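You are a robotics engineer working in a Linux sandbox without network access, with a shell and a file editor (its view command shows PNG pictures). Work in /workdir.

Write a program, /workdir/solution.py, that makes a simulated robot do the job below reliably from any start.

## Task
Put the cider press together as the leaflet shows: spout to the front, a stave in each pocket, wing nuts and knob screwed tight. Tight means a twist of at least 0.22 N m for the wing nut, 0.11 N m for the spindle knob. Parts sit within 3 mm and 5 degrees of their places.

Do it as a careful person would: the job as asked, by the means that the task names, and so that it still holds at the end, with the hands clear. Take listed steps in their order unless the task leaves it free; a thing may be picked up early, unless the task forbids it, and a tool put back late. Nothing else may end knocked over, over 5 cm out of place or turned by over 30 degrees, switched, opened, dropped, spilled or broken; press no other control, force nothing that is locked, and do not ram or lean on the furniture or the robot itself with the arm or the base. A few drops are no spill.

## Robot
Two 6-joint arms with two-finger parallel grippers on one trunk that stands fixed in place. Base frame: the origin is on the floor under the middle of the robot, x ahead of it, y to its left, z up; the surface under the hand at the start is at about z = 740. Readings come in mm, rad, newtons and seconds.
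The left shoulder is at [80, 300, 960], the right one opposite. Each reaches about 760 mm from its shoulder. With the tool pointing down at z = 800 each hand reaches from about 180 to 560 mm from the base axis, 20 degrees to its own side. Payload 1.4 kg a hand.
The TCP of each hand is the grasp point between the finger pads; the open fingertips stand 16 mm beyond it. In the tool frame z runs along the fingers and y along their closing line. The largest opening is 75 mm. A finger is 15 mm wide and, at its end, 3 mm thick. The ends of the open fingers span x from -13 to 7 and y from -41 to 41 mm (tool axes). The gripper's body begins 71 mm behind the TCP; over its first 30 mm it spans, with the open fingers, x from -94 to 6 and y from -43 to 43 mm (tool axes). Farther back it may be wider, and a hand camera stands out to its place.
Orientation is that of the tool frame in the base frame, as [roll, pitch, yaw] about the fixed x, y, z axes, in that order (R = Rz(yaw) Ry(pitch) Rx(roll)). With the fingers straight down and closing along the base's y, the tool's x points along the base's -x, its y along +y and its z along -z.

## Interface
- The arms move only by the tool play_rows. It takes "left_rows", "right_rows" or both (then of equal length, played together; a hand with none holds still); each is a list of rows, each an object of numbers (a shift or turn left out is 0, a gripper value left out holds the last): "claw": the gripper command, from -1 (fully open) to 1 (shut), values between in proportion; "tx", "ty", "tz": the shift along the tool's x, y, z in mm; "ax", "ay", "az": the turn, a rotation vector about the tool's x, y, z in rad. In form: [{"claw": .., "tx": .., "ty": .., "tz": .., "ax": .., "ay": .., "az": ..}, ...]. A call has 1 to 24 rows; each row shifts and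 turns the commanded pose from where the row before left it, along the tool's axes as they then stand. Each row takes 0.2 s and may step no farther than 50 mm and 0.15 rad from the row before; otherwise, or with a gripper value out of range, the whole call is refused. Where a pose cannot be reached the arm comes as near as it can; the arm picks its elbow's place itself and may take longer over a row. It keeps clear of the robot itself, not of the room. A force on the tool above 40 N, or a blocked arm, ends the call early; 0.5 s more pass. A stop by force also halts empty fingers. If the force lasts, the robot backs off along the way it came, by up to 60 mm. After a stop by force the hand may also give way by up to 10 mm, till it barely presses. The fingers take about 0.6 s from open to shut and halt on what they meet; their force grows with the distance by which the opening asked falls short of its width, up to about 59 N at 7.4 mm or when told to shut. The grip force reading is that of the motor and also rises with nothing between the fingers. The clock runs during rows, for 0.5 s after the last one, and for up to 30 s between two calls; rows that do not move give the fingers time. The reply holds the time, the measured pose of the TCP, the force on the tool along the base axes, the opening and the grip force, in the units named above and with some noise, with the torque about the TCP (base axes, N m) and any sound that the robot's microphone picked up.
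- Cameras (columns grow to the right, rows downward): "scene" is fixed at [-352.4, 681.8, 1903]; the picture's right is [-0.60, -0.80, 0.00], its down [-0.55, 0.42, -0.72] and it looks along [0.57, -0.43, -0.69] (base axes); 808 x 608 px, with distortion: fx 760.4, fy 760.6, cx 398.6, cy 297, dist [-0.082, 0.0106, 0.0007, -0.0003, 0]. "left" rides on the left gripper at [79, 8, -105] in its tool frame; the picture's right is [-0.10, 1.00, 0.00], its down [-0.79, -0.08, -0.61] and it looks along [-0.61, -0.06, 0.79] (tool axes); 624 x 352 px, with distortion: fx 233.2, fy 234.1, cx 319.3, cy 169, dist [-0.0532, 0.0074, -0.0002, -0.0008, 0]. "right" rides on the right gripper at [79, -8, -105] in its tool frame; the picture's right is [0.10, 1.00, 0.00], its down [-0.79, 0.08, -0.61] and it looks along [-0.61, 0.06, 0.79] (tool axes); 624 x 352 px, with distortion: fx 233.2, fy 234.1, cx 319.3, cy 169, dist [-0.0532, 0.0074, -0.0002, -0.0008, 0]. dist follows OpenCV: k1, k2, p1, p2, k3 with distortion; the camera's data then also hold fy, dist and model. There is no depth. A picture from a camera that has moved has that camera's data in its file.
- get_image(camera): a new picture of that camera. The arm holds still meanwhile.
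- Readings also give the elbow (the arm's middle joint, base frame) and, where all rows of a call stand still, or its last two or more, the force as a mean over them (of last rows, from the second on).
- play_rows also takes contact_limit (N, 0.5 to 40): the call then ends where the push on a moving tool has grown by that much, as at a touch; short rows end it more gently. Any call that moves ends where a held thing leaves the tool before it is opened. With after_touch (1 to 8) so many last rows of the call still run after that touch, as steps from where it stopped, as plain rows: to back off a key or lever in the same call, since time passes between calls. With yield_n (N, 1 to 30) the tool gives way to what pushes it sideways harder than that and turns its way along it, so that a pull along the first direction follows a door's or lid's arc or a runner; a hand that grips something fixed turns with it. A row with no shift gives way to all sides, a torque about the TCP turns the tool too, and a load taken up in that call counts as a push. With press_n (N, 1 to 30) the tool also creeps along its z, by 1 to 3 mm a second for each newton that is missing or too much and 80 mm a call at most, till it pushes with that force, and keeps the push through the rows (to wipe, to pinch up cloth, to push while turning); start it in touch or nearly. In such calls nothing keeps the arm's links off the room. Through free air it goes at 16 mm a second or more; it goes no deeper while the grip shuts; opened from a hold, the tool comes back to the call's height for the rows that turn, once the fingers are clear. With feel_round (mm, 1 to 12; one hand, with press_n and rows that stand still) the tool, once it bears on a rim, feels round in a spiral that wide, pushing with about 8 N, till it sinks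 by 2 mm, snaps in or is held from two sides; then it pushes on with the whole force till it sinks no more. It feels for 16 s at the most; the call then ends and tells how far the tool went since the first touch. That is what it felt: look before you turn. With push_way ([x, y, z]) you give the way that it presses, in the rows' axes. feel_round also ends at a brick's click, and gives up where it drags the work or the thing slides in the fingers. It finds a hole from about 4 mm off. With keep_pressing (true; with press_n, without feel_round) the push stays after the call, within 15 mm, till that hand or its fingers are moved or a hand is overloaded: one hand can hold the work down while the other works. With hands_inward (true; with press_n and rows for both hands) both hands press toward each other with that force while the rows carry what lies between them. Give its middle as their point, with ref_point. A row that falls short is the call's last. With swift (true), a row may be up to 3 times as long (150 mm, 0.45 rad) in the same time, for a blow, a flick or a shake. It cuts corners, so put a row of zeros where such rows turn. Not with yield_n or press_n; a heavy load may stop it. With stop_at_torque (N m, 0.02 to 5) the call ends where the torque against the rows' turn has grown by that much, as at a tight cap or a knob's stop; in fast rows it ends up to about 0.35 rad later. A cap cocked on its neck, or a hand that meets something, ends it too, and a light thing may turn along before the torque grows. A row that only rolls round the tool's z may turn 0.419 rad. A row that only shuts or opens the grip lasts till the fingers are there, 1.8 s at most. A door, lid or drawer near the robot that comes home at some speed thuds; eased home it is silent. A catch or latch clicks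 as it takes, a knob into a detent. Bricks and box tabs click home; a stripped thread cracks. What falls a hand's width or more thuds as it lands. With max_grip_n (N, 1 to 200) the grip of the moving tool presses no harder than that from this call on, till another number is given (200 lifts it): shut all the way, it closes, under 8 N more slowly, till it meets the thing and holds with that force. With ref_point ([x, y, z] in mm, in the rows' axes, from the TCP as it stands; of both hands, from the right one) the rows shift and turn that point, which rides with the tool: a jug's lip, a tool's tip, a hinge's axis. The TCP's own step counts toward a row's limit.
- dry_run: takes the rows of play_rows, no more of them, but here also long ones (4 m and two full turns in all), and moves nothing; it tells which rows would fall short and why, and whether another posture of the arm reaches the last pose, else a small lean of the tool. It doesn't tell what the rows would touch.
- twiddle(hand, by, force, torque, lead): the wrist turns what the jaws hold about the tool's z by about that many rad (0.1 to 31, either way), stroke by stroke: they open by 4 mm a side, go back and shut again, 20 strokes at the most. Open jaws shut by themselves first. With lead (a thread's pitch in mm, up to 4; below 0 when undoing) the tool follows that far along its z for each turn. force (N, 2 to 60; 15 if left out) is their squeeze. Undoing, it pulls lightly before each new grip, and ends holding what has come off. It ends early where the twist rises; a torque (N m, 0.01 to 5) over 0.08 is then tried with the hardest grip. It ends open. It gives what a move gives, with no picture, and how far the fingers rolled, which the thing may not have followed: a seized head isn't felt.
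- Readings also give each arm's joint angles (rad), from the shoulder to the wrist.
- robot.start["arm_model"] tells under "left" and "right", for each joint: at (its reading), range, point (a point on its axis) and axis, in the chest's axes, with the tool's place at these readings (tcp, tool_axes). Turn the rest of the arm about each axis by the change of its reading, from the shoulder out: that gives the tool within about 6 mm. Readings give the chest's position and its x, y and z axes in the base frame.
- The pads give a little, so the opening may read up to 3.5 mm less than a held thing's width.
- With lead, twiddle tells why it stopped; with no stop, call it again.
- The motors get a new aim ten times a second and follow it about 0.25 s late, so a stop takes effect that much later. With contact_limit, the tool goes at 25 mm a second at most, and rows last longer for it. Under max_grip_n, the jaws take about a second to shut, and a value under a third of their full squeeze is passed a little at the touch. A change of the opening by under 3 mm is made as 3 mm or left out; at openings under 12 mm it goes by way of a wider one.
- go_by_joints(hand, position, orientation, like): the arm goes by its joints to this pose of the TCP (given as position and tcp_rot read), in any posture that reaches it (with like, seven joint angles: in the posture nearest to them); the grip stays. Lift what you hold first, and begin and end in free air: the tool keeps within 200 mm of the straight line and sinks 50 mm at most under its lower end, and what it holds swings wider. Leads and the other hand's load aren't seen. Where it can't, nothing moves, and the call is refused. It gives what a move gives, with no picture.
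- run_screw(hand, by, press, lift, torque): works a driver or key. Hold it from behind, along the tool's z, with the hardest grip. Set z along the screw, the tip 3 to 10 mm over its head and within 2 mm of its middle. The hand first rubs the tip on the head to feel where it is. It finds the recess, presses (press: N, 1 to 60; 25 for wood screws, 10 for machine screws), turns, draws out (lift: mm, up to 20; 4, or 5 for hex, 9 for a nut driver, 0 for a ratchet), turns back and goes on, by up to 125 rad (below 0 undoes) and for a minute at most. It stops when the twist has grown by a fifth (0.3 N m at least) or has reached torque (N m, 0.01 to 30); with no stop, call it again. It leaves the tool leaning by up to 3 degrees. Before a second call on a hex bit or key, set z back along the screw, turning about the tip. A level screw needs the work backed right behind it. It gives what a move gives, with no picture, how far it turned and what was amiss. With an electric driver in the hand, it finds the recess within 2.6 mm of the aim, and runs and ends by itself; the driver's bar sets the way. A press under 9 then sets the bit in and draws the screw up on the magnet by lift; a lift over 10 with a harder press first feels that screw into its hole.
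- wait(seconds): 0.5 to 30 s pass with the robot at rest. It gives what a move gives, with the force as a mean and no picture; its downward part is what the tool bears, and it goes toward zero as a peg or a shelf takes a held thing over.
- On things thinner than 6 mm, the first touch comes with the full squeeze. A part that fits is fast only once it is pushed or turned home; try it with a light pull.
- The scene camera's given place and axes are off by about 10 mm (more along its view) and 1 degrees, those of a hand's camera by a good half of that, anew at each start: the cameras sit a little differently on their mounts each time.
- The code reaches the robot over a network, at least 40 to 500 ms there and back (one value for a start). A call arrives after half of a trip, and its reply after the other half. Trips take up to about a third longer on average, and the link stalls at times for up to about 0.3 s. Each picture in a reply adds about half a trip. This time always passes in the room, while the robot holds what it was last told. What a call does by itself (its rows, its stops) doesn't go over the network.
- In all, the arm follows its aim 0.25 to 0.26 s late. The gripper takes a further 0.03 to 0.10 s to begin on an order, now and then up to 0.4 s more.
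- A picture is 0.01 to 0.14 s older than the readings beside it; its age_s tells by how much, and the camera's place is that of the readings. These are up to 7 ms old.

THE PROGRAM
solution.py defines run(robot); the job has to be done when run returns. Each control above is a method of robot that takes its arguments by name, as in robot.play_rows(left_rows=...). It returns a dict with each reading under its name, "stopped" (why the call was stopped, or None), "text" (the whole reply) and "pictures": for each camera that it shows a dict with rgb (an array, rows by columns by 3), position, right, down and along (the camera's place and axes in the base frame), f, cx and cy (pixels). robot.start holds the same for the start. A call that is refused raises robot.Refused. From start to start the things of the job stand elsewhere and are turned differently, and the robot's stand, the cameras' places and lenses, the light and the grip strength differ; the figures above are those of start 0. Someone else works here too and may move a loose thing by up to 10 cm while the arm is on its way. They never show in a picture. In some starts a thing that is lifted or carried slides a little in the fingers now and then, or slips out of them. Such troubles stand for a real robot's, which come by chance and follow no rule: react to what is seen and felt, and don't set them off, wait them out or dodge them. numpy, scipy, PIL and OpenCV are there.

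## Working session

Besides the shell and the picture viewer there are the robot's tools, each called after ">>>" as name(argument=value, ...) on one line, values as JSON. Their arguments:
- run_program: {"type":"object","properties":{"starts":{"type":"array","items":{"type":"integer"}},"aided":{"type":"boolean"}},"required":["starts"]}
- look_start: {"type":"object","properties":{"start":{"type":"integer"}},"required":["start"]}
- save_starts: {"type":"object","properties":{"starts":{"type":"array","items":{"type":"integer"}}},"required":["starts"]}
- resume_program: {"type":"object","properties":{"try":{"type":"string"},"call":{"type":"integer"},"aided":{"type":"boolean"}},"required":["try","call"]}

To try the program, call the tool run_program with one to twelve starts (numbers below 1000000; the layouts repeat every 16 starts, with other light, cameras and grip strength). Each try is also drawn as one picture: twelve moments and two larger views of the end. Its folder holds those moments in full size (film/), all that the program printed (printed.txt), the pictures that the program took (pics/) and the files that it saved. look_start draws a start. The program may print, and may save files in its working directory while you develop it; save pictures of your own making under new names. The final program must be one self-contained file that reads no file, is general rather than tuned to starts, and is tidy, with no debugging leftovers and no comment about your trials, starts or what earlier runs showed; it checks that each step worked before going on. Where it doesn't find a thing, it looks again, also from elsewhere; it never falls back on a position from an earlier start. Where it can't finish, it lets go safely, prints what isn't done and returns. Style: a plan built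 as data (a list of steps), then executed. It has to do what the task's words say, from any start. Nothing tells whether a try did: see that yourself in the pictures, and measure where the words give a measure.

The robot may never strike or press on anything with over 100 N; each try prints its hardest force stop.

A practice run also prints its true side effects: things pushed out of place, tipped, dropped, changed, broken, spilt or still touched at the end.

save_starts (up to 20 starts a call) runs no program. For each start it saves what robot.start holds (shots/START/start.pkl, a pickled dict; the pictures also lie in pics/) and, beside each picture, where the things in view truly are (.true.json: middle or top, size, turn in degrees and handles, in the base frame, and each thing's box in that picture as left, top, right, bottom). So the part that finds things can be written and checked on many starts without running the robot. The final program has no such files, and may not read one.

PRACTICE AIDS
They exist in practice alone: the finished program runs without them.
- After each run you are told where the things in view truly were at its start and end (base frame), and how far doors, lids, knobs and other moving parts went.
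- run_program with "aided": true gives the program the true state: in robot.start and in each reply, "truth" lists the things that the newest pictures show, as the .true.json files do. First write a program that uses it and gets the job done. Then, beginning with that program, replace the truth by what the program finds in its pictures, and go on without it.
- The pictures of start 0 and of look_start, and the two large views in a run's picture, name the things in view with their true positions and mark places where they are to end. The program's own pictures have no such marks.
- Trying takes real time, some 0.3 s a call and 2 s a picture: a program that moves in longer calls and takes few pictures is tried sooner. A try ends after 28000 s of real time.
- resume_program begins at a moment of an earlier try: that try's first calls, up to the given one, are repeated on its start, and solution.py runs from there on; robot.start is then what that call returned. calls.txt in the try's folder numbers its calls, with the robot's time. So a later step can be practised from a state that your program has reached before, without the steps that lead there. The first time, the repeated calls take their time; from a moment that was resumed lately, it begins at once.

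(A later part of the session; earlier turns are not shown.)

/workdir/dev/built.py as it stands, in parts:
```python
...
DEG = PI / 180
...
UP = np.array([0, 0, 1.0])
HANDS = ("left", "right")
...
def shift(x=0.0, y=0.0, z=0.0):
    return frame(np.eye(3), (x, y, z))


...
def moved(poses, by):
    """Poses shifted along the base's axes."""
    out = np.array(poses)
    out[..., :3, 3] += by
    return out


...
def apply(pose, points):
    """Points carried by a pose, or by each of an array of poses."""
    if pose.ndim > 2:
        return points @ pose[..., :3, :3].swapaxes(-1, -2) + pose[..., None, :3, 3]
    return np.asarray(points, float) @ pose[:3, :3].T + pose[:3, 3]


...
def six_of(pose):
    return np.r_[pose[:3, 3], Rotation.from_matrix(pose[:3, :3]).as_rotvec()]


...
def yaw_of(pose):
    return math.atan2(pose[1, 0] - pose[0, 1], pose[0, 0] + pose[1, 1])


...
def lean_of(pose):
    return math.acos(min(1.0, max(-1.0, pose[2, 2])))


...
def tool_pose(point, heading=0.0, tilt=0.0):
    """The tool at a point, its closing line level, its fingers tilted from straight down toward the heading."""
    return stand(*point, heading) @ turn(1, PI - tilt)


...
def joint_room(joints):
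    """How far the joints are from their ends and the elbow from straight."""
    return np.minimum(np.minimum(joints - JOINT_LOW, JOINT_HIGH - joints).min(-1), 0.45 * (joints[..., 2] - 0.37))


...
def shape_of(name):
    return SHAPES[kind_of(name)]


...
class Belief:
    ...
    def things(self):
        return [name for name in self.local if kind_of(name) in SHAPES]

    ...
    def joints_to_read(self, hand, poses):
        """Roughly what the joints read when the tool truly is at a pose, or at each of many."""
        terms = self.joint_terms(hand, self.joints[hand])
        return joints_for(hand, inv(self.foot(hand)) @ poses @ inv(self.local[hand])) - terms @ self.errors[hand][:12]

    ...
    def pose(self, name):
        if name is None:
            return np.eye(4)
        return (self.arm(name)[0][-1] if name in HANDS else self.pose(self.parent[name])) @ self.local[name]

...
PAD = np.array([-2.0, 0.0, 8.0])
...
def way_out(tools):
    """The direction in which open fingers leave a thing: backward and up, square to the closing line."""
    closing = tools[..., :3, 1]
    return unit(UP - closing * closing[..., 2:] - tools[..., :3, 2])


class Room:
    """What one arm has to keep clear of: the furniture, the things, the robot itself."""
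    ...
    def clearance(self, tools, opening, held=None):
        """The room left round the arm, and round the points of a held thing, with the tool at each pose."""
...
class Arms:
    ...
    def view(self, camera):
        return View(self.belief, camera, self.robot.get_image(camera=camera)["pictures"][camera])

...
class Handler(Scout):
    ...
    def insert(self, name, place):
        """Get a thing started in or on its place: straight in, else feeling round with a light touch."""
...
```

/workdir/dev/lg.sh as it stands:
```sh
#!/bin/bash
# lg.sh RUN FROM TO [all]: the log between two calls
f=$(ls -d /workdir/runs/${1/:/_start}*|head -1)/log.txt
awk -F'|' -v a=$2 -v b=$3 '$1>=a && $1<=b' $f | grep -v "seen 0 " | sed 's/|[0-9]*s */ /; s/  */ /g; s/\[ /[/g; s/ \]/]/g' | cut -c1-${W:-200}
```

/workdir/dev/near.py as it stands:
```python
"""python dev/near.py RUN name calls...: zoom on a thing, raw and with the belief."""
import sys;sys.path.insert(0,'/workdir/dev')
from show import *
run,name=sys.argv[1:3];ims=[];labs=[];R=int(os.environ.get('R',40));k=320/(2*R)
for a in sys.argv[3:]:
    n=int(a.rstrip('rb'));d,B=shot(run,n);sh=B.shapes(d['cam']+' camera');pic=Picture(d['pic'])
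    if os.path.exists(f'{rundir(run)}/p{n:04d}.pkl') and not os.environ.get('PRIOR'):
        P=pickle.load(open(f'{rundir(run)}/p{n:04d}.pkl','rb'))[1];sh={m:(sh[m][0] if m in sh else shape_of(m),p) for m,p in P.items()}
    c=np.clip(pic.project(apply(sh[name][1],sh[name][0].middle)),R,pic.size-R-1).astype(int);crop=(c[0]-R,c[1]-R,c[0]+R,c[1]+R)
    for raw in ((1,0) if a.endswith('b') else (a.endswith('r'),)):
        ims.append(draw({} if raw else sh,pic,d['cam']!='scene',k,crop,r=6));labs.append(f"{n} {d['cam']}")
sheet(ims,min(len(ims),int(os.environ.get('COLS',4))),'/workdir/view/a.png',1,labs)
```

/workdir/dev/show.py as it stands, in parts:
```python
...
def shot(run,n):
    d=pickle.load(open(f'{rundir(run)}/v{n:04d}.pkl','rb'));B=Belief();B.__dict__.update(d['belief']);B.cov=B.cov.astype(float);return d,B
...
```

View /workdir/view/a.png

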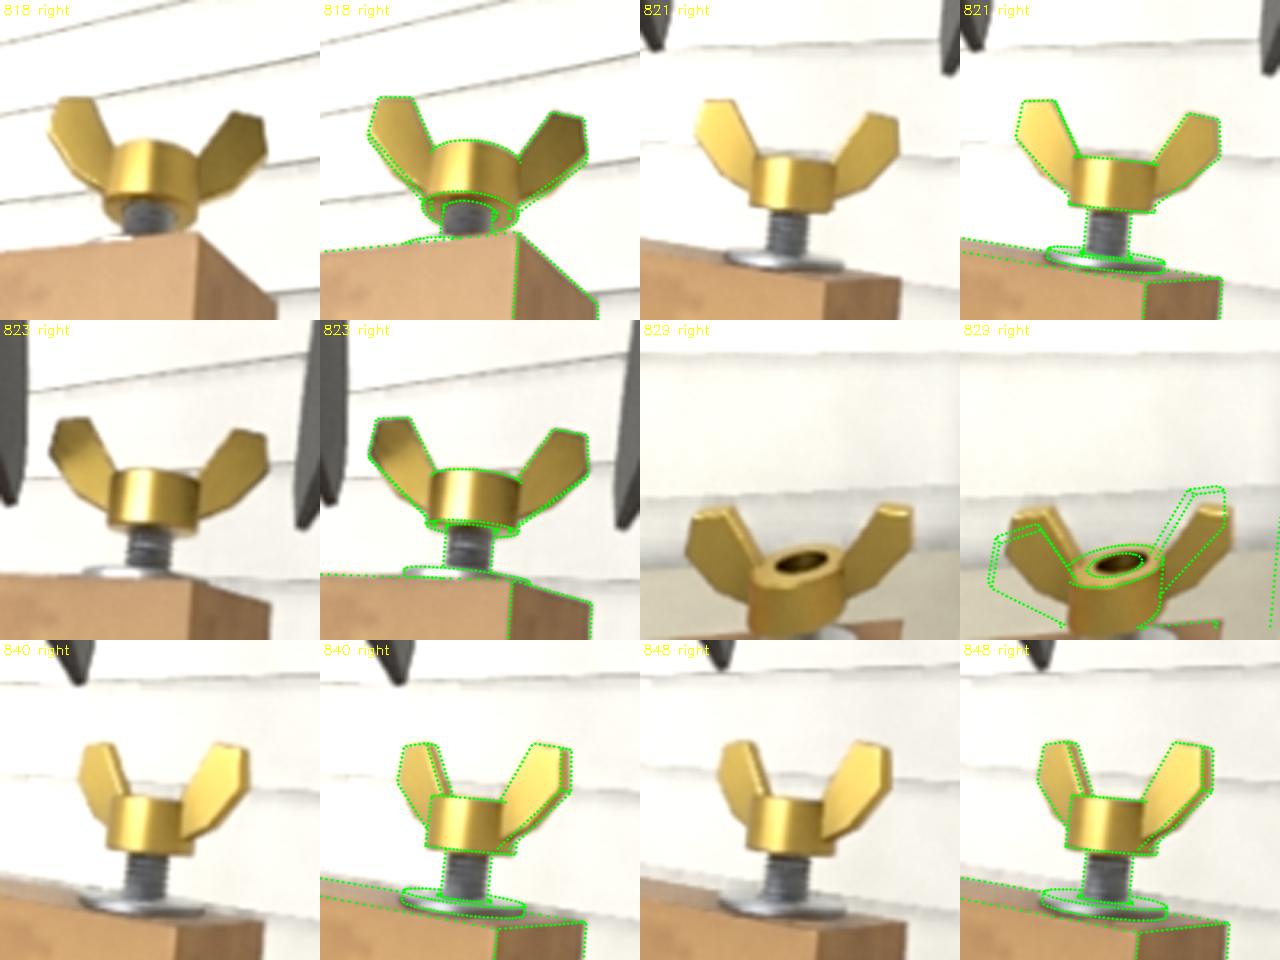

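```bash
cd /workdir; R=40 COLS=4 python dev/near.py 040:103 "nut 2" 660b 672b 685b 720b; cat > dev/t51.py <<'E'
import sys;sys.path.insert(0,'/workdir/dev')
from show import *
np.set_printoptions(precision=1,suppress=True,linewidth=190)
name=sys.argv[2]
for n in map(int,sys.argv[3:]):
    d,B=shot(sys.argv[1],n);P=B.pose(name);print(n,P[:3,3],'axis elev %.0f'%(math.asin(P[2,2])/DEG),'wing elev %.0f'%(math.asin(P[2,0])/DEG),'lowest %.1f'%apply(P,shape_of(name).points)[:,2].min())
E
python dev/t51.py 040:103 "nut 2" 658 660 665 674 676 687 689 703 705 723 725 740 742
```

```text
658 [297.5 262.1 749.4] axis elev -5 wing elev 3 lowest 739.1
660 [297.5 261.3 749.5] axis elev -4 wing elev 1 lowest 739.4
665 [298.2 261.5 768.9] axis elev -4 wing elev 2 lowest 758.9
674 [286.7 252.6 749.9] axis elev -0 wing elev -3 lowest 740.5
676 [287.3 252.6 749.7] axis elev -0 wing elev -4 lowest 740.3
687 [289.5 256.9 755. ] axis elev -29 wing elev -1 lowest 741.9
689 [290.7 257.4 753.4] axis elev -30 wing elev -1 lowest 740.3
703 [289.3 254.8 750.6] axis elev 1 wing elev 18 lowest 741.2
705 [289.3 256.4 748.7] axis elev 0 wing elev 18 lowest 739.3
723 [282.8   9.  753. ] axis elev -2 wing elev -15 lowest 743.3
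725 [282.2   5.5 749.2] axis elev -3 wing elev -18 lowest 739.3Traceback (most recent call last):
  File "/workdir/dev/t51.py", line 6, in <module>
    d,B=shot(sys.argv[1],n);P=B.pose(name);print(n,P[:3,3],'axis elev %.0f'%(math.asin(P[2,2])/DEG),'wing elev %.0f'%(math.asin(P[2,0])/DEG),'lowest %.1f'%apply(P,shape_of(name).points)[:,2].min())
        ~~~~^^^^^^^^^^^^^^^
  File "/workdir/dev/show.py", line 8, in shot
    d=pickle.load(open(f'{rundir(run)}/v{n:04d}.pkl','rb'));B=Belief();B.__dict__.update(d['belief']);B.cov=B.cov.astype(float);return d,B
                  ~~~~^^^^^^^^^^^^^^^^^^^^^^^^^^^^^^^^^^^^
FileNotFoundError: [Errno 2] No such file or directory: '/workdir/runs/040_start103/v0740.pkl'
```

View /workdir/view/a.png

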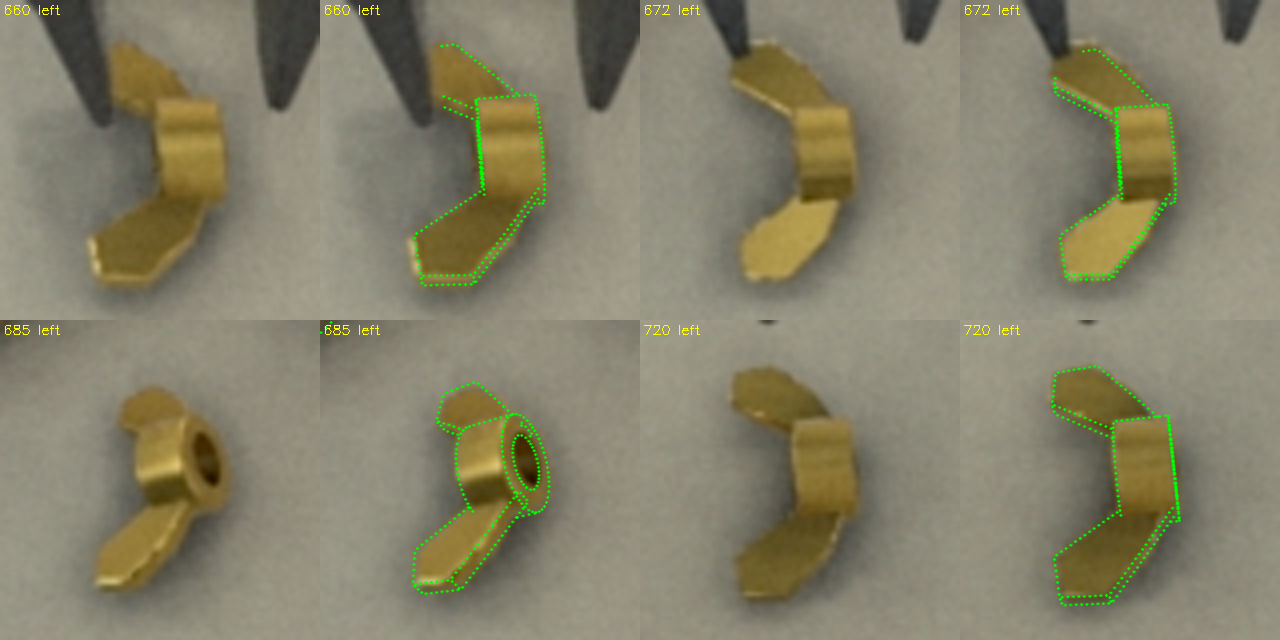

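```bash
cd /workdir; for s in 99 100 101 102 103 107 110 111; do grep -B3 -A0 -E "MISHAP.*(slipped|shifted|closed to|has moved|not where)" runs/040_start$s/log.txt | grep -vE "(ok|NO) sup|^--|travel" | awk -F'|' -v s=$s '(s==101&&$1>800)||(s==103&&$1>660)||(s==107&&$1>570){next}{print s,$0}' | sed 's/|[0-9]*s */ /; s/  */ /g; s/\[ /[/g; s/ \]/]/g; s/T\[[^]]*\]//; s/stopped in row/STOP/; s/; the commanded.*//' | cut -c1-130; done
```

```text
99 364 play 1 r [685.3 -0.1 817.7] F[-8.2 -4.3 0.]  w24.2
99 365 play 1 r [686.3 -2.2 818.6] F[-11.1 -5.2 1.1]  w24.2
99 366 play 1 r [685.9 -0.9 819.1] F[0.2 1.3 0.2]  w0.0
99 366 MISHAP the fingers closed to 0.0 mm on the yoke
99 374 MISHAP the yoke is not where it was
99 381 play 3 l [724.2 32.5 843.8] F[-8.6 3.2 1.4]  w21.6
99 382 play 1 l [725.2 31.9 843.9] F[-3.5 1.4 0.1]  w21.6
99 383 play 1 l [724. 31.7 839.3] F[1.9 -0.1 -0.3]  w0.0
99 383 MISHAP the fingers closed to 0.0 mm on the yoke
100 21 MISHAP the yoke is not where it was
100 81 play 1 r [658.9 -52.9 862.] F[11.9 1.9 -0.2]  w24.0
100 82 play 1 r [653.9 -55. 845.1] F[4.7 -0.2 -0.8]  w24.0
100 83 play 1 r [653.9 -54.8 844.8] F[-1.9 0.2 -0.7]  w21.1
100 83 MISHAP the fingers closed to 21.1 mm on the yoke
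100 420 MISHAP the hoop has moved
101 23 play 2 l [750.3 195.3 841.7] F[-11.9 0.3 2.1]  w21.1
101 24 play 1 l [749. 196.1 838.4] F[6.1 0.5 -1.3]  w21.1
101 25 play 1 l [749.5 197.1 838.] F[1.2 0. -0.2]  w13.3
101 25 MISHAP the fingers closed to 13.3 mm on the yoke
101 78 PUT pan base [0. 0. 24.8] yaw 0 tilt 46 drop 0
101 79 play 23 l [441.1 -222. 915.] F[0.6 0.1 -0.5]  w0.0 STOP 4 (left hand): the held thing left the tool
101 79 MISHAP the pan has slipped out of the fingers
101 97 play 1 l [540.1 -151.1 773.1] F[4.6 -5.5 4.2]  w13.8
101 98 play 1 l [538.5 -148.6 771.7] F[-1.7 0.9 5.2]  w1.6
101 99 play 4 l [541. -153.9 792.3] F[7.9 -8.3 -5.9]  w1.3
101 99 MISHAP the pan has slipped out of the fingers
101 120 play 2 r [473.8 -265. 760.1] F[-1.6 0.6 0.7]  w14.0
101 121 play 1 r [475.8 -265. 761.1] F[-1.2 -0.8 -0.9]  w14.0
101 122 play 1 r [476. -264.2 761.4] F[0.6 0.5 0.5]  w1.3
101 122 MISHAP the fingers closed to 1.3 mm on the pan
101 512 PUT plate pan [0. 0. 21.] yaw 15 tilt 81 drop 0
101 513 play 24 l [791.7 494.8 947.5] F[-2.5 -1. 0.]  w0.0 STOP 6 (left hand): the held thing left the tool
101 513 MISHAP the plate has slipped out of the fingers
102 389 hold yoke right True [-17.7 -0.1 12.] [-0.1 -11.4 -0.5]
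102 389 MISHAP the yoke has shifted in the fingers
103 68 hold pan right True [-2.7 1.1 4.5] [0.5 -7.2 1.4]
103 68 MISHAP the pan has shifted in the fingers
103 145 hold stave 4 right True [-3.7 0.1 -4.4] [-0.1 -1. 9.]
103 145 MISHAP the stave 4 has shifted in the fingers
103 365 PUT hoop pan [0. 0. 96.8] yaw 45 tilt 16 drop 11
103 366 play 24 l [489.1 524.8 920.4] F[0.8 -0.7 -1.2]  w0.0 STOP 6 (left hand): the held thing left the tool
103 366 MISHAP the hoop has slipped out of the fingers
103 413 PUT plate pan [0. 0. 21.] yaw -30 tilt 16 drop 0
103 414 play 24 l [341.5 606.2 973.8] F[-1.3 -0.5 0.7]  w0.0 heard: thud STOP 7 (left hand): the held thing left the tool
103 414 MISHAP the plate has slipped out of the fingers
107 482 play 1 r [441.2 -113.3 983.9] F[-7.6 -3.4 -2.8]  w44.4
107 482 off nut 2 [-0.7 0.7 5.1] [-0.1 -0. -0.3]
107 483 play 4 r [434.9 -109.4 992.2] F[-3.2 -1.2 0.2]  w0.0 STOP 4 (right hand): the held thing left the tool
107 483 MISHAP the nut 2 has slipped out of the fingers
110 42 PUT pan base [0. 0. 24.8] yaw 0 tilt 20 drop 0
110 43 play 22 l [303.8 -167.2 898.5] F[0.5 0.3 0.]  w0.0 STOP 5 (left hand): the held thing left the tool
110 43 MISHAP the pan has slipped out of the fingers
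111 644 play 21 l [495.6 92.9 964.9] F[-7.1 4.3 -3.4]  w58.0
111 645 play 1 l [493.9 92.8 963.9] F[-0.2 1.6 -0.4]  w22.7
111 645 MISHAP the fingers closed to 22.7 mm on the nut 2
```

```bash
cd /workdir; ulimit -v 2000000; cat dev/t48.py | head -30; W=130 dev/lg.sh 040:100 547 574 | grep -vE "seen [0-9] " | grep -E "FETCH|PUT|MISHAP|FIND|seek|washer|rest" | head -12;  W=130 dev/lg.sh 040:107 473 486 | grep -vE "(ok|NO) sup"
```

```text
"""Map of what blocks the grips on a thing where it lies."""
import sys;sys.path.insert(0,'dev')
from why import *
import t18;t18.pocket_order=lambda B,n,st:list(st.seats)
for a in sys.argv[1:]:
    s,k,h=a.split(':');B,n,goals=plan(int(s),['none'],int(k));h={'l':'left','r':'right'}[h]
    print('==',a,n,B.pose(n)[:3,3].round(),'rest yaw',round(yaw_of(B.pose('rest'))/DEG),'local',B.local[n][:3,3].round(1))
    room=Room(B,h,[n],False);items=list(room.items);names=['table','wall','wall','TRUNK']+[m for m in B.things() if m!=n]
    for hd in range(-75,76,15):
        row=[]
        for tilt in range(0,50,5):
            T=tool_pose(B.pose(n)[:3,3]+UP,hd*DEG,tilt*DEG)@shift(*-PAD-4*UP);TT=np.array([T,moved(T,20*UP),moved(T,25*way_out(T)),moved(T,50*way_out(T))])
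            jr=joint_room(B.joints_to_read(h,TT)).min()
            if jr<.05:row.append('   reach');continue
            c=[]
            for it in items:room.items=[it];c.append(min(room.clearance(TT[:2],25).min(),room.clearance(TT,34).min()))
            i=np.argmin(c);row.append('%3.0f%-5s'%(c[i],names[i][:4]))
        print('%4d'%hd,*row)
547 MISHAP no grip takes the washer 2 to its place
547 INSPECT washer 2
549 R washer 2 ok sup 0.61 seen 31 sur 3 [5.1 -1.5 0.2] [0.4 0.2 -2.8]
549 MISHAP no grip takes the washer 2 to its place
549 INSPECT washer 2
551 R washer 2 NO sup 0.45 seen 22 sur 14 [-0.2 2.1 -1.1] [0.1 0.1 -1.4]
553 L washer 2 ok sup 0.82 seen 24 sur 6 [1.5 6. 8.6] [-4.9 -6.8 -0.]
553 MISHAP no grip takes the washer 2 to its place
553 INSPECT washer 2
555 R washer 2 ok sup 0.71 seen 39 sur 13 [-10.4 10.6 2.2] [14.3 11.2 -4.1]
555 MISHAP no grip takes the washer 2 to its place
555 INSPECT washer 2
473 hold nut 2 right True [0.7 0.2 -0.1] [0.5 -0. 1.8]
473 PUT nut 2 base [0. -102. 213.1] yaw 150 tilt 20 drop 9
473 travel right
474 play 18 r [441.6 -114.3 1006.7] F[-6.2 -1.1 -3.1] T[-0.05, -0.04, -0.06] w44.4
475 hold nut 2 right True [-0.1 -0.1 -0.] [-0.6 0.3 -0.2]
476 play 1 r [442.1 -113. 986.7] F[6.8 3.5 2.2] T[-0.04, 0.06, 0.01] w44.4
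477 hold nut 2 right True [-0.1 -0.2 0.] [-1. 0.4 -0.5]
478 play 24 l [363.2 6.2 1043.5] F[-0.4 2.5 -0.6] T[-0.05, 0.01, -0.07] w75.0
479 play 4 l [355.2 5.9 1007.3] F[-0.7 -0.7 1.8] T[0.05, 0.06, -0.01] w75.0
480 hold nut 2 left True [-0.3 -0.2 0.5] [-1.3 0.2 -0.6]
481 play 1 r [441. -113.8 984.3] F[5.1 2.4 2.7] T[-0.03, 0.04, 0.02] w44.4
481 off nut 2 [-0.8 1.2 5.5] [-0.1 0.1 -0.2]
482 play 1 r [441.2 -113.3 983.9] F[-7.6 -3.4 -2.8] T[0.01, -0.01, -0.05] w44.4
482 off nut 2 [-0.7 0.7 5.1] [-0.1 -0. -0.3]
483 play 4 r [434.9 -109.4 992.2] F[-3.2 -1.2 0.2] T[0.02, 0.09, 0.01] w0.0 stopped in row 4 (right hand): the held thing left the
483 MISHAP the nut 2 has slipped out of the fingers
484 play 1 r [439.5 -111.2 988.1] F[1.1 -0.1 1.] T[0.05, 0.02, -0.02] w57.2
484 FIND nut 2
485 play 16 r [416.3 -297.7 822.7] F[-2.3 2. 0.5] T[0.02, 0.01, 0.0] w75.0
486 INSPECT nut 2
```

```bash
cd /workdir; ulimit -v 2000000; W=130 dev/lg.sh 040:107 484 500 | grep -E "nut 2|MISH|FETCH" | head; cat > dev/t52.py <<'E'
"""t52.py RUN call name: what blocks the grips on a washer."""
import sys;sys.path.insert(0,'/workdir/dev')
from show import *
d,B=shot(sys.argv[1],int(sys.argv[2]));n=sys.argv[3]
print(n,B.pose(n)[:3,3].round(),'rest',B.pose('rest')[:3,3].round(),'yaw',round(yaw_of(B.pose('rest'))/DEG),'local',six_of(B.local[n]).round(1),B.pose('base')[:3,3].round(),B.pose('rack')[:3,3].round(),B.table.round().tolist())
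for h in HANDS:
    room=Room(B,h,[n],False);items=list(room.items);names=['table','wall','wall','TRUNK']+[m for m in B.things() if m!=n];print(h)
    for hd in range(-105,106,15):
        row=[]
        for tilt in range(0,50,5):
            T=tool_pose(B.pose(n)[:3,3]+UP,hd*DEG,tilt*DEG)@shift(*-PAD-4*UP);TT=np.array([T,moved(T,20*UP),moved(T,25*way_out(T)),moved(T,50*way_out(T))])
            jr=joint_room(B.joints_to_read(h,TT)).min()
            if jr<.05:row.append('   .');continue
            c=[]
            for it in items:room.items=[it];c.append(min(room.clearance(TT[:2],25).min(),room.clearance(TT,34).min()))
            i=np.argmin(c);row.append('%.0f%s'%(c[i],names[i][:3]))
        print('%4d'%hd,*row)
E
python dev/t52.py 040:100 549 "washer 2" | head -36; python dev/t52.py 040:100 549 "washer 1" | head -1; COLS=2 K=1 python dev/show.py 040:100 549 553 555 557
```

```text
484 FIND nut 2
486 R nut 2 ok sup 0.72 seen 22 sur 3 [-0.4 0.1 0.2] [-0.8 -0.3 6.3]
486 INSPECT nut 2
489 R nut 2 ok sup 0.61 seen 110 sur 2 [0.4 -0.4 -0.3] [-0.1 1.1 0.3]
492 R nut 2 ok sup 0.71 seen 111 sur 3 [-0.2 -0.3 -0.4] [-0.4 -0.9 0.2]
494 R nut 2 ok sup 0.69 seen 125 sur 1 [-0.3 -0.1 0.] [0.6 -0.2 -0.1]
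499 R nut 2 ok sup 0.62 seen 108 sur 2 [-0.3 -0.6 0.1] [-0.8 -0.2 -0.8]
washer 2 [649. -41. 753.] rest [667. -22. 740.] yaw 136 local [ 0.  25.6 13.2  0.  -0.   0. ] [549. -50. 740.] [429. 248. 740.] [[320.0, 1020.0], [-670.0, 690.0]]
left
-105    .    .    .    .    .    .    .    .    .    .
 -90    .    .    .    .    .    .    .    .    .    .
 -75    .    .    .    .    .    .    .    .    .    .
 -60    .    .    .    .    .    .    .    .    .    .
 -45    .    .    .    .    .    .    .    .    .    .
 -30    .    .    .    .    .    .    .    .    . -23yok
 -15    .    .    .    .    .    .    .    .    .    .
   0    .    .    .    .    .    .    .    .    .    .
  15    .    .    .    .    .    .    .    .    .    .
  30    .    .    .    .    .    .    .    .    .    .
  45    .    .    .    .    .    .    .    .    .    .
  60    .    .    .    .    .    .    .    .    .    .
  75    .    .    .    .    .    .    .    .    .    .
  90    .    .    .    .    .    .    .    .    .    .
 105    .    .    .    .    .    .    .    .    .    .
right
-105    .    .    .    .    .    .    .    .    .    .
 -90    .    .    .    .    .    .    .    .    .    .
 -75    .    .    .    .    .    .    .    .    .    .
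 -60    .    .    .    .    .    .    .    .    .    .
 -45    .    .    .    .    .    .    .    .    .    .
 -30    .    .    .    .    .    .    .    .    .    .
 -15    .    .    .    .    .    .    .    . -22yok -21yok
   0    .    .    .    .    .    .    . -19yok -22yok -23yok
  15    .    .    .    .    .    .    . -19yok -22yok -22yok
  30    .    .    .    .    .    .    . -22yok -23yok -21yok
  45    .    .    .    .    .    .    . -20yok -21yok -22yok
  60    .    .    .    .    .    .    .    . -17yok -18yok
  75    .    .    .    .    .    .    .    .    .    .
  90    .    .    .    .    .    .    .    .    .    .
 105    .    .    .    .    .    .    .    .    .    .
washer 1 [685.  -3. 754.] rest [667. -22. 740.] yaw 136 local [  0. -26.  14.   0.   0.   0.] [549. -50. 740.] [429. 248. 740.] [[320.0, 1020.0], [-670.0, 690.0]]
```

View /workdir/view/a.png

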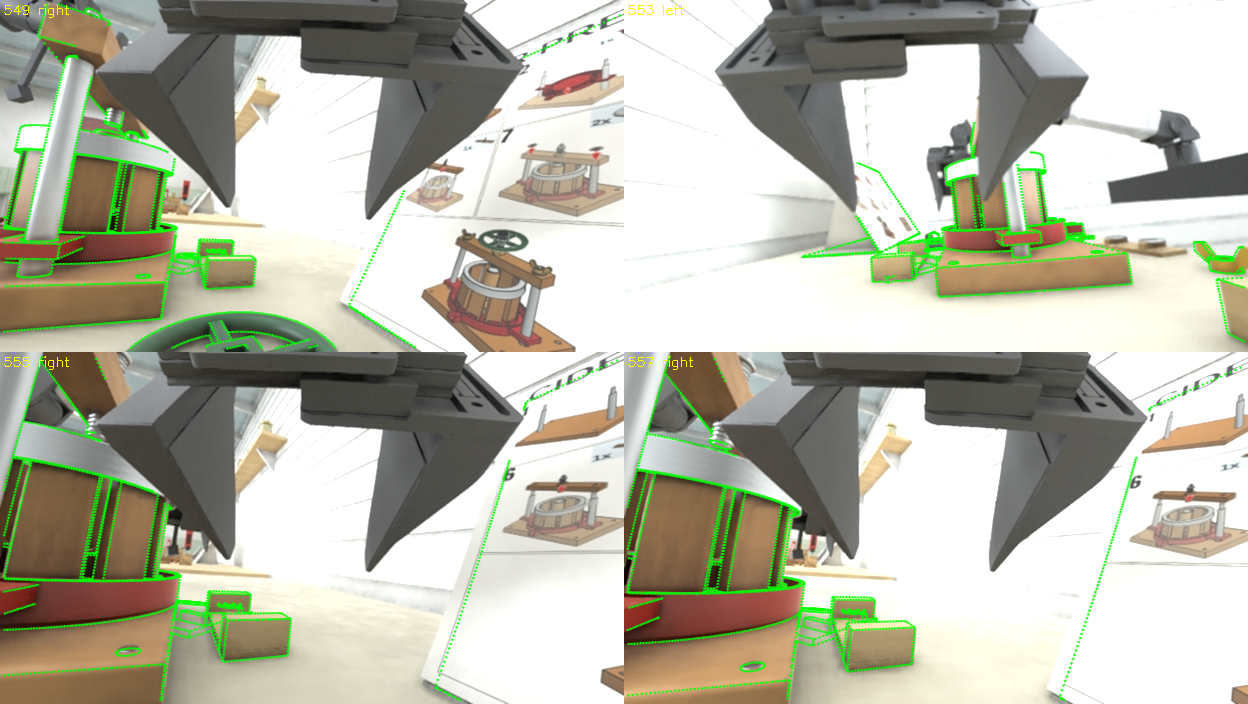

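```bash
cd /workdir; ulimit -v 2000000; grep -n "seek" runs/040_start100/log.txt | sed 's/|[0-9]*s */ /' | cut -d: -f2 | head -40 | tr '\n' ';'; echo; W=100 dev/lg.sh 040:100 0 560 | grep -E " rest " | head -20; sed -n 14,75p src/n_look.py
```

```text
5 seek leaflet True;5 seek pan True;5 seek wheel True;5 seek base True;5 seek rack True;5 seek plate True;5 seek hoop True;5 seek yoke True;5 seek cradle True;5 seek rest False;5 seek nut 1 False;5 seek nut 2 False;5 seek knob True;7 seek rest True;7 seek nut 1 True;7 seek nut 2 False;9 seek nut 2 True;28 seek yoke True;35 seek yoke True;35 seek yoke True;42 seek yoke True;42 seek yoke True;45 seek cradle False;45 seek rest True;45 seek wheel False;50 seek yoke True;50 seek yoke True;56 seek cradle False;62 seek yoke True;70 seek yoke True;
5 seek rest False
7 L rest NO sup 0.57 seen 6 sur 0 [2.9 0.4 -0.] [-0. -0. 4.8]
7 seek rest True
9 R rest NO sup 0.56 seen 13 sur 0 [7.7 -8.9 0.] [-0. 0. 7.6]
45 L rest NO sup 0.21 seen 105 sur 3 [-112.2 33.3 -0.7] [-0.2 -0.1 13.9]
45 L rest NO sup 0.30 seen 8 sur 0 [-17.2 -1.7 0.] [0. 0. 2.6]
45 seek rest True
50 L rest NO sup 0.48 seen 20 sur 5 [115.8 202.7 -0.1] [-0.1 -0. 20.8]
56 L rest NO sup 0.00 seen 2 sur 0
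91 R rest NO sup 0.00 seen 4 sur 0
414 L rest NO sup 0.31 seen 47 sur 2 [-1.1 -6.9 0.3] [0.1 -0. -11.9]
422 L rest ok sup 0.57 seen 24 sur 22 [-19.1 15.8 0.3] [-0.1 -0.1 -3.2]

class Scout(Arms):
    """Arms that find their way and look at things."""

    def travel(self, hand, joints, opening=None):
        """Go to a posture by a free path; the other arm makes way if it must."""
        wide = self.belief.opening[hand] if opening is None else opening
        path = find_path(self.belief, hand, joints, wide)
        if path is None and find_path(self.belief, hand, joints, wide, False) is not None:
            self.go(OTHER[hand], REST[OTHER[hand]])
            path = find_path(self.belief, hand, joints, wide)
        if path is None:
            raise Mishap(f"the {hand} arm finds no free path")
        if not self.follow(hand, path[1:], opening):
            raise Mishap(f"the {hand} arm was stopped on its way: {self.reply['stopped']}")

    def go(self, hand, joints):
        """Go to a posture if there is a free path; the answer says whether the arm is there."""
        if length(self.belief.joints[hand] - joints) < 0.1:
            return True
        path = find_path(self.belief, hand, joints, self.belief.opening[hand])
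        return path is not None and self.follow(hand, path[1:])

    def make_way(self, hand, tools, opening):
        """Send the other arm to rest if it stands near any of the poses that this hand is to take."""
        room = Room(self.belief, hand)
        room.items = room.items[-1 - len(LIMBS):]
        if room.clearance(np.array(tools), opening, held_points(self.belief, hand)).min() < PATH_ROOM:
            self.go(OTHER[hand], REST[OTHER[hand]])

    def look(self, camera, *wanted, skip=(), most=3):
        """Take a picture and learn from it; a loose thing that is plainly gone from its spot is sought around it."""
        view = self.view(camera)
        view.correct(wanted, skip, most)
        if any(fit.good for fit in view.fits.values()):
            for name, fit in list(view.fits.items()):
                if fit.seen > 60 and fit.support < 0.25 and name in SOUGHT[1:] and self.belief.parent[name] is None:
                    view.seek(name, self.belief.middle(name)[:2, None] + (-150, 150))
        return view

    def survey(self):
        """Learn the cameras' mounts, the table and where every thing is."""
        unfitted = {hand for hand in HANDS if not View(self.belief, hand, self.reply["pictures"][hand]).fit_mount(hand)}
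        for hand in HANDS:
            self.follow(hand, [np.r_[self.belief.joints[hand][0], REST[hand][1:]], PARKED[hand]])
        scene = self.view("scene")
        scene.learn_tint()
        scene.find_table()
        self.seek_missing(scene)
        for pose in LOOKOUTS:
            for hand in HANDS:
                self.follow(hand, [lookout(hand, *pose)])
                view = self.view(hand)
                if hand in unfitted and view.fit_mount(hand):
                    unfitted.remove(hand)
                if pose is LOOKOUTS[0]:
                    view.learn_tint()
                view.correct(most=8)
                self.seek_missing(view)
        scene = self.look("scene", most=8)
        self.seek_missing(scene)
```

```bash
cd /workdir; ulimit -v 2000000; cat > dev/t53.py <<'E'
"""t53.py RUN names(,) calls: believed poses before each view."""
import sys;sys.path.insert(0,'/workdir/dev')
from show import *
for n in map(int,sys.argv[3:]):
    try:d,B=shot(sys.argv[1],n)
    except FileNotFoundError:continue
    print(n,d['cam'][0],*[f"{m} {B.pose(m)[:3,3].round().astype(int).tolist()} y{yaw_of(B.pose(m))/DEG:.0f} l{lean_of(B.pose(m))/DEG:.0f}" for m in sys.argv[2].split(',') if m in B.local])
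E
python dev/t53.py 040:100 rest,cradle,yoke 7 9 11 18 21 28 30 35 37 42 45 47 50 56 62 70 77 86; W=100 dev/lg.sh 040:100 19 90 | grep -E "FETCH|PUT|MISH"; COLS=2 K=1 python dev/show.py 040:100 7 21 35 45
```

```text
7 l cradle [669, -32, 740] y-1 l0 yoke [641, 6, 764] y-112 l84
9 r rest [667, -82, 740] y165 l0 cradle [676, -48, 740] y0 l0 yoke [647, -9, 765] y-111 l84
11 l rest [667, -82, 740] y165 l0 cradle [678, -50, 740] y0 l0 yoke [649, -11, 765] y-111 l84
18 s rest [667, -82, 740] y165 l0 cradle [681, -51, 740] y-0 l0 yoke [651, -11, 765] y-111 l84
21 r rest [667, -82, 740] y165 l0 cradle [681, -50, 740] y-0 l0 yoke [651, -11, 765] y-111 l84
28 r rest [667, -82, 740] y165 l0 cradle [682, -50, 740] y0 l0 yoke [652, -10, 765] y-111 l84
35 l rest [667, -82, 740] y165 l0 cradle [682, -50, 740] y0 l0 yoke [595, 12, 777] y34 l101
42 r rest [667, -82, 740] y165 l0 cradle [683, -50, 740] y0 l0 yoke [609, -66, 762] y-36 l103
45 l rest [667, -82, 740] y165 l0 cradle [683, -50, 740] y0 l0 yoke [631, 14, 770] y74 l96
50 l rest [671, -5, 740] y140 l0 cradle [683, -50, 740] y0 l0 yoke [631, 14, 770] y74 l96
56 l rest [671, -5, 740] y140 l0 cradle [683, -50, 740] y0 l0 yoke [653, -73, 764] y-93 l96
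62 s rest [671, -5, 740] y140 l0 cradle [683, -50, 740] y0 l0 yoke [652, -73, 764] y-93 l96
70 r rest [671, -5, 740] y140 l0 cradle [683, -49, 740] y0 l0 yoke [654, -11, 764] y-110 l90
19 FETCH yoke right w 25.5 tilt 19 at [651. -11.1 765.2]
21 MISHAP the yoke is not where it was
72 FETCH yoke right w 9.6 tilt 62 at [647.4 -40.6 743.]
83 MISHAP the fingers closed to 21.1 mm on the yoke
87 FETCH yoke right w 26.8 tilt 45 at [649.5 -39.8 743.6]
```

View /workdir/view/a.png

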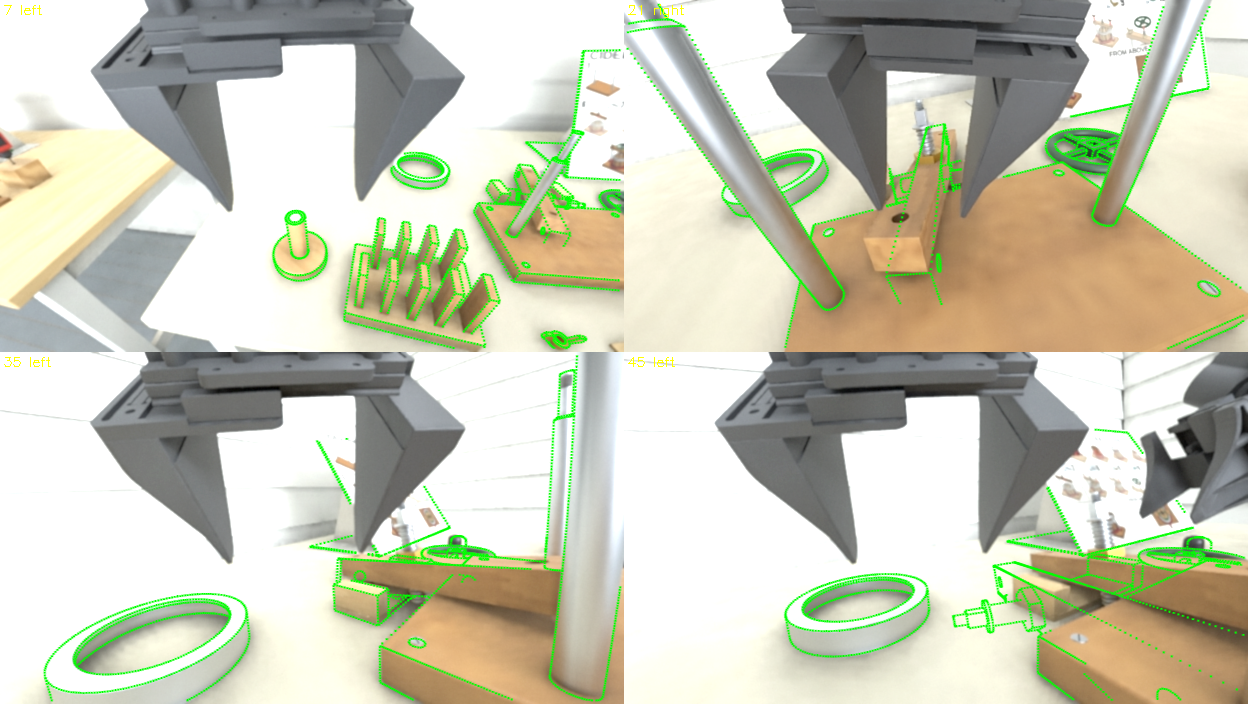

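```bash
cd /workdir; sed -n 1,208p src/d_vision.py | grep -v '^$'; cat src/a_hue.py | sed -n 1,38p | grep -v '^$' | cut -c1-170
```

```text
# ---------------------------------------------------------------- pictures and edge fitting
class Picture:
    """A picture with its lens, its colour gradients and its tints."""
    def __init__(self, data):
        self.rgb = np.asarray(data["rgb"], np.float32)
        self.focal = np.array([data["f"], data.get("fy", data["f"])])
        self.centre = np.array([data["cx"], data["cy"]])
        self.dist = np.array(data.get("dist", np.zeros(5)), float)
        self.size = np.array(self.rgb.shape[1::-1])
        smooth = cv2.GaussianBlur(self.rgb, (0, 0), 0.6)
        self.slopes = [cv2.Scharr(smooth, cv2.CV_32F, 1 - k, k) / 32 for k in (0, 1)]
        self.tints, self.table_tint, self.edge_maps = tints(smooth), None, {}
    def edges(self, level):
        """How strong an edge of each of eight directions runs near each pixel; each level is twice as blurred."""
        if level not in self.edge_maps:
            if level:
                maps = [cv2.GaussianBlur(m, (0, 0), 0.6 * 2 ** level) for m in self.edges(level - 1)]
            else:
                (gx, gy), total = self.slopes, np.ones((1, 3))
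                xx, xy, yy = (cv2.transform(product, total) for product in (gx * gx, gx * gy, gy * gy))
                size, slant = np.minimum(np.sqrt(xx + yy), 12), np.arctan2(2 * xy, xx - yy)
                maps = [size * (np.maximum(np.cos(slant - k * PI / 4), 0) ** 2 - 0.1) for k in range(8)]
            self.edge_maps[level] = np.array(maps)
        return self.edge_maps[level]
    def project(self, points):
        """Pixels of points in the camera's frame; those behind it land far outside."""
        flat = np.clip(points[..., :2] / np.maximum(points[..., 2:], 1e-3), -2.2, 2.2)
        x, y = flat[..., 0], flat[..., 1]
        k1, k2, p1, p2, k3 = self.dist
        r2 = x * x + y * y
        gain = 1 + r2 * (k1 + r2 * (k2 + r2 * k3))
        return np.stack([x * gain + 2 * p1 * x * y + p2 * (r2 + 2 * x * x),
                         y * gain + 2 * p2 * x * y + p1 * (r2 + 2 * y * y)], -1) * self.focal + self.centre
    def rays(self, pixels):
        lens = np.array([[self.focal[0], 0, self.centre[0]], [0, self.focal[1], self.centre[1]], [0, 0, 1]])
        flat = cv2.undistortPoints(np.array(pixels, float).reshape(-1, 1, 2), lens, self.dist)[:, 0]
        return np.c_[flat, np.ones(len(flat))]
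    def shows(self, pixels, border=3):
        return ((pixels >= border) & (pixels <= self.size - 1 - border)).all(-1)
def sample(image, pixels):
    """An image's values at pixels of any array shape; zero outside."""
    flat = pixels.reshape(-1, 2).astype(np.float32)
    grid = np.resize(flat, (len(flat) // 1024 + 1, 1024, 2))
    values = cv2.remap(image, grid, None, cv2.INTER_LINEAR)
    return values.reshape(-1, *image.shape[2:])[:len(flat)].reshape(pixels.shape[:-1] + image.shape[2:])
class Contour:
    """Points along the edges of a shape that a camera would see; pose is the shape's, in the camera's frame."""
    def __init__(self, picture, shape, pose, others=(), spacing=3.0):
        eye = inv(pose)[:3, 3]
        shown, outward = shape.outline(eye)
        ends = shape.points[shape.edges[shown]]
        seen = apply(pose, ends)
        size = np.linalg.norm(np.diff(picture.project(seen), axis=1)[:, 0], axis=1) / spacing
        count = np.clip(np.ceil(size), 1, 150).astype(int)
        edge = np.repeat(np.arange(len(shown)), count)
        part = (np.arange(len(edge)) - np.repeat(np.cumsum(count) - count, count) + 0.5) / count[edge]
        points = ends[edge, 0] + part[:, None] * (ends[edge, 1] - ends[edge, 0])
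        weight = np.minimum(size / count, 1)[edge]
        seen = apply(pose, points)
        keep = np.flatnonzero(picture.shows(picture.project(seen)) & (seen[:, 2] > 20))
        keep = keep[~shape.hides(eye, points[keep])]
        for other, other_pose in others:
            back = inv(other_pose)
            keep = keep[~other.hides(back[:3, 3], apply(back, seen[keep]))]
        self.picture, self.stuffs = picture, shape.edge_stuffs[shown[edge[keep]]]
        self.points, self.weight = points[keep], weight[keep]
        pixels = self.pixels(pose)
        along = unit(self.pixels(pose, 0.1 * unit(ends[:, 1] - ends[:, 0])[edge[keep]]) - pixels)
        self.normal = along[:, ::-1] * (1, -1)
        outward = outward[edge[keep]]
        self.rim = outward.any(1)
        self.normal[((self.pixels(pose, 0.1 * outward) - pixels) * self.normal).sum(1) < 0] *= -1
    def pixels(self, pose, offset=0.0):
        return self.picture.project(apply(pose, self.points + offset))
    def across(self, pose):
        """Where each point falls, measured across its edge."""
        return (self.pixels(pose) * self.normal).sum(1)
    def motion(self, pose):
        """How each point's pixel moves with the shape's pose (n by 2 by 6)."""
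        here = self.pixels(pose)
        by_shift = np.stack([self.pixels(pose, 0.01 * e) - here for e in np.eye(3)], 2) / 0.01
        return np.concatenate([by_shift, np.cross(self.points[:, None], by_shift)], 2)
    def slopes(self, pose):
        """The part of that motion which goes across each edge (n by 6)."""
        return (self.motion(pose) * self.normal[..., None]).sum(1)
    def strengths(self, pose, offsets):
        """How strong an edge of the right direction the picture has at each offset across each point."""
        spots = self.pixels(pose)[:, None] + offsets[:, None] * self.normal[:, None]
        along = self.normal[:, None, ::-1] * (1, -1)
        gx, gy = (sum(sample(s, spots + k * along) for k in (-1, 0, 1)) / 3 for s in self.picture.slopes)
        nx, ny = self.normal[:, 0, None, None], self.normal[:, 1, None, None]
        return np.linalg.norm(gx * nx + gy * ny, axis=2) - 0.5 * np.linalg.norm(gy * nx - gx * ny, axis=2)
    def likeness(self, pose, offsets):
        """How well the hue just inside each offset across each point suits what the shape is made of there."""
        if self.picture.table_tint is None:
            return np.ones(offsets.shape)
        spots = self.pixels(pose)[:, None] + (offsets - 1.6 * self.rim[:, None])[..., None] * self.normal[:, None]
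        hue, (own, scatter) = (sample(self.picture.tints, spots) - self.picture.table_tint)[..., :2], HUES
        own, scatter = own[self.stuffs, None], scatter[self.stuffs, None]
        part = np.clip((hue * own).sum(2) / ((own * own).sum(2) + 1e-9), 0.55, 1.3)
        return 0.2 + 0.8 * np.exp(-0.5 * ((hue - part[..., None] * own) ** 2).sum(2) / scatter ** 2)
    def candidates(self, pose, reach, most=4):
        """The clearest edges of the picture within reach of each point: their places across and their worth."""
        offsets = np.arange(-math.ceil(reach) - 0.5, math.ceil(reach) + 0.6, 0.5)
        strength = self.strengths(pose, offsets)
        before, here, after = strength[:, :-2], strength[:, 1:-1], strength[:, 2:]
        peaks = np.where((here >= before) & (here > after) & (here > 2.0), here, 0)
        rows, best = np.arange(len(peaks))[:, None], np.argsort(-peaks, 1)[:, :most]
        fine = 0.25 * (after - before) / np.maximum(2 * here - before - after, 1e-6)
        peaks, found = peaks[rows, best], offsets[1:-1][best] + np.clip(fine[rows, best], -0.3, 0.3)
        like = self.likeness(pose, found)
        worth = np.sqrt(peaks * like ** 2 / np.maximum((peaks * like ** 2).max(1, keepdims=True), 1e-6))
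        return self.across(pose)[:, None] + found, worth * np.minimum(peaks / 7, like)
class Fit:
    """A shape's pose fitted to one picture's edges, starting from a belief (pose and covariance)."""
    def __init__(self, picture, shape, prior, cov, others=(), start=None, reach=None):
        self.pose, self.prior = prior if start is None else start, prior
        self.info, self.support, self.surprise = np.zeros((6, 6)), 0.0, 0.0
        stiffness = np.linalg.inv(cov + spread(0.02, 0.01))
        for last in (False, True):
            contour = Contour(picture, shape, self.pose, others)
            self.seen = contour.weight.sum()
            if self.seen < 6:
                return
            slopes = contour.slopes(self.pose)
            doubt = np.sqrt(((slopes @ cov) * slopes).sum(1).mean())
            wide = 1.0 if last else min(max(doubt, 0.8), reach or 4.0)
            places, worth = contour.candidates(self.pose, 2.5 * wide + 1)
            weight = contour.weight / (0.35 ** 2 * (1 + self.seen / 60))
            slopes, fatter = np.c_[slopes, -1.0 * contour.rim], 0.0
            for width in np.geomspace(wide, 0.6, 5 if last else 8):
                miss = places + fatter * contour.rim[:, None] - contour.across(self.pose)[:, None]
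                like = worth * np.exp(-0.5 * (miss / width) ** 2)
                share = like / (like.sum(1, keepdims=True) + 0.15) * weight[:, None]
                info = slopes.T @ (slopes * share.sum(1)[:, None])
                pull = slopes.T @ (share * miss).sum(1)
                info[6, 6] += 1 / 0.2 ** 2
                pull[6] -= fatter / 0.2 ** 2
                total = info.copy()
                total[:6, :6] += stiffness
                pull[:6] -= stiffness @ six_of(inv(prior) @ self.pose)
                change = np.linalg.solve(total, pull)
                self.pose, fatter = self.pose @ step_of(change[:6]), fatter + change[6]
        self.info = info[:6, :6] - np.outer(info[:6, 6], info[:6, 6]) / info[6, 6]
        self.offset = six_of(inv(prior) @ self.pose)
        self.surprise = self.offset @ stiffness @ self.offset
        self.support = (worth * np.exp(-0.5 * (miss / 0.8) ** 2)).max(1) @ contour.weight / self.seen
    def score(self, par=0.25):
        """How much speaks for the fit, if edges with so much support speak neither for nor against it."""
        return (self.support - par) * self.seen / math.sqrt(1 + self.seen / 60) - 0.25 * self.surprise
def best_fit(picture, shape, prior, cov, others=(), tries=2400, keep=4):
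    """The best fit; where the belief is loose, starts are drawn from it and narrowed down from coarse to fine."""
    best = Fit(picture, shape, prior, cov, others)
    contour = Contour(picture, shape, prior, others, 5.0)
    if len(contour.points) < 4:
        return best
    values, vectors = np.linalg.eigh(cov)
    root, random = vectors * np.sqrt(np.maximum(values, 0)), np.random.default_rng(0)
    some = random.permutation(len(contour.points))[:220]
    motion, pixels, weight = contour.motion(prior)[some] @ root, contour.pixels(prior)[some], contour.weight[some]
    direction = np.rint(np.arctan2(*contour.normal[some].T[::-1]) * 8 / PI).astype(int) % 8
    values, vectors = np.linalg.eigh(np.einsum("nia,nib->ab", motion, motion) / (2 * len(some)))
    doubts = np.sqrt(np.maximum(values, 1e-6))
    if doubts[-1] < 1.0:
        return best
    draws, width = np.zeros((1, 6)), 1.3 * doubts[-1]
    while width > 0.5:
        fresh = random.normal(size=(tries, 6)) * np.minimum(width / doubts, 1.3 if len(draws) == 1 else 0.5)
        draws = np.r_[draws, draws[np.arange(tries) % len(draws)] + fresh]
        spots = np.rint(pixels + np.tensordot(draws @ vectors.T, motion, (1, 2))).astype(int)
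        columns, rows = np.clip(spots, 0, picture.size - 1).T
        level = int(np.clip(math.log2(width / 1.4), 0, 3))
        rating = weight @ (picture.edges(level)[direction[:, None], rows, columns] * picture.shows(spots).T)
        rating = rating / max(rating.max(), 1e-6) - 0.004 * (draws ** 2).sum(1)
        chosen = []
        for _ in range(min(int(6 * width) + keep, 60)):
            chosen.append(rating.argmax())
            rating[np.linalg.norm((draws - draws[chosen[-1]]) * doubts, axis=1) < max(width / 3, 1.2)] = -np.inf
        draws, width = draws[chosen], width / 2
    for draw in draws[:keep]:
        fit = Fit(picture, shape, prior, cov, others, prior @ step_of(root @ vectors @ draw), 1.5)
        best = max(best, fit, key=Fit.score)
    return best
# ---------------------------------------------------------------- colours
# Each stuff's tints beside those of the table top: their mean, their scatter and their correlations.
COLOURS = {
    "table": ((-0.0, -0.0, 0.0), (0.01, 0.012, 0.11), (-0.06, -0.21, 0.21)),
    "paper": ((-0.023, 0.094, 0.226), (0.027, 0.027, 0.178), (-0.69, -0.52, 0.63)),
    "red": ((0.88, 0.043, -1.296), (0.224, 0.043, 0.509), (-0.18, -0.76, 0.24)),
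    "green": ((-0.3, -0.121, -0.729), (0.071, 0.035, 0.166), (0.51, 0.11, 0.42)),
    "oak": ((0.245, -0.292, -0.451), (0.045, 0.064, 0.25), (-0.78, -0.52, 0.53)),
    "pine": ((0.126, -0.189, -0.335), (0.03, 0.044, 0.278), (-0.77, -0.54, 0.37)),
    "brass": ((0.162, -0.518, -0.469), (0.057, 0.217, 0.254), (-0.86, -0.66, 0.57)),
    "steel": ((-0.034, 0.083, -0.143), (0.028, 0.048, 0.246), (-0.82, -0.61, 0.78)),
    "black": ((-0.015, 0.065, -1.141), (0.026, 0.063, 0.241), (-0.7, -0.21, 0.14))}
STUFFS = tuple(COLOURS)
# Each stuff's hue and its scatter near an edge; the last entry, for mere marks, lets any hue pass.
HUES = (np.array([mean[:2] for mean, _, _ in COLOURS.values()] + [(0, 0)]),
        np.array([dict(red=0.16, brass=0.16, steel=0.35, black=0.2).get(name, 0.08) for name in STUFFS] + [np.inf]))
ALIKE = {"oak": ("pine", 0.4), "pine": ("oak", 0.4), "steel": ("paper", 0.7), "paper": ("steel", 0.7),
         "brass": ("pine", 0.3), "black": ("steel", 0.3)}
def tints(rgb):
    """Red and blue against green, and brightness, as logarithms."""
    logs = np.log(np.asarray(rgb, np.float32) + 8)
    return np.stack([logs[..., 0] - logs[..., 1], logs[..., 2] - logs[..., 1], logs[..., 1]], -1)
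def stuff_chances(tint):
    """For each stuff, how likely each pixel shows it."""
    like = {}
    for name, (mean, scatter, (a, b, c)) in COLOURS.items():
        root = np.linalg.cholesky(np.array([[1, a, b], [a, 1, c], [b, c, 1]]) * np.outer(scatter, scatter))
        white = np.linalg.inv(root)
        far = cv2.transform(cv2.transform(tint, np.c_[white, -white @ mean]) ** 2, np.ones((1, 3)))
        like[name] = (1 + far / 4) ** -3.5 / float(np.linalg.det(root))
    total = sum(like.values())
    return np.array([(like[name] + (like[ALIKE[name][0]] * ALIKE[name][1] if name in ALIKE else 0)) / total
                     for name in STUFFS])
```

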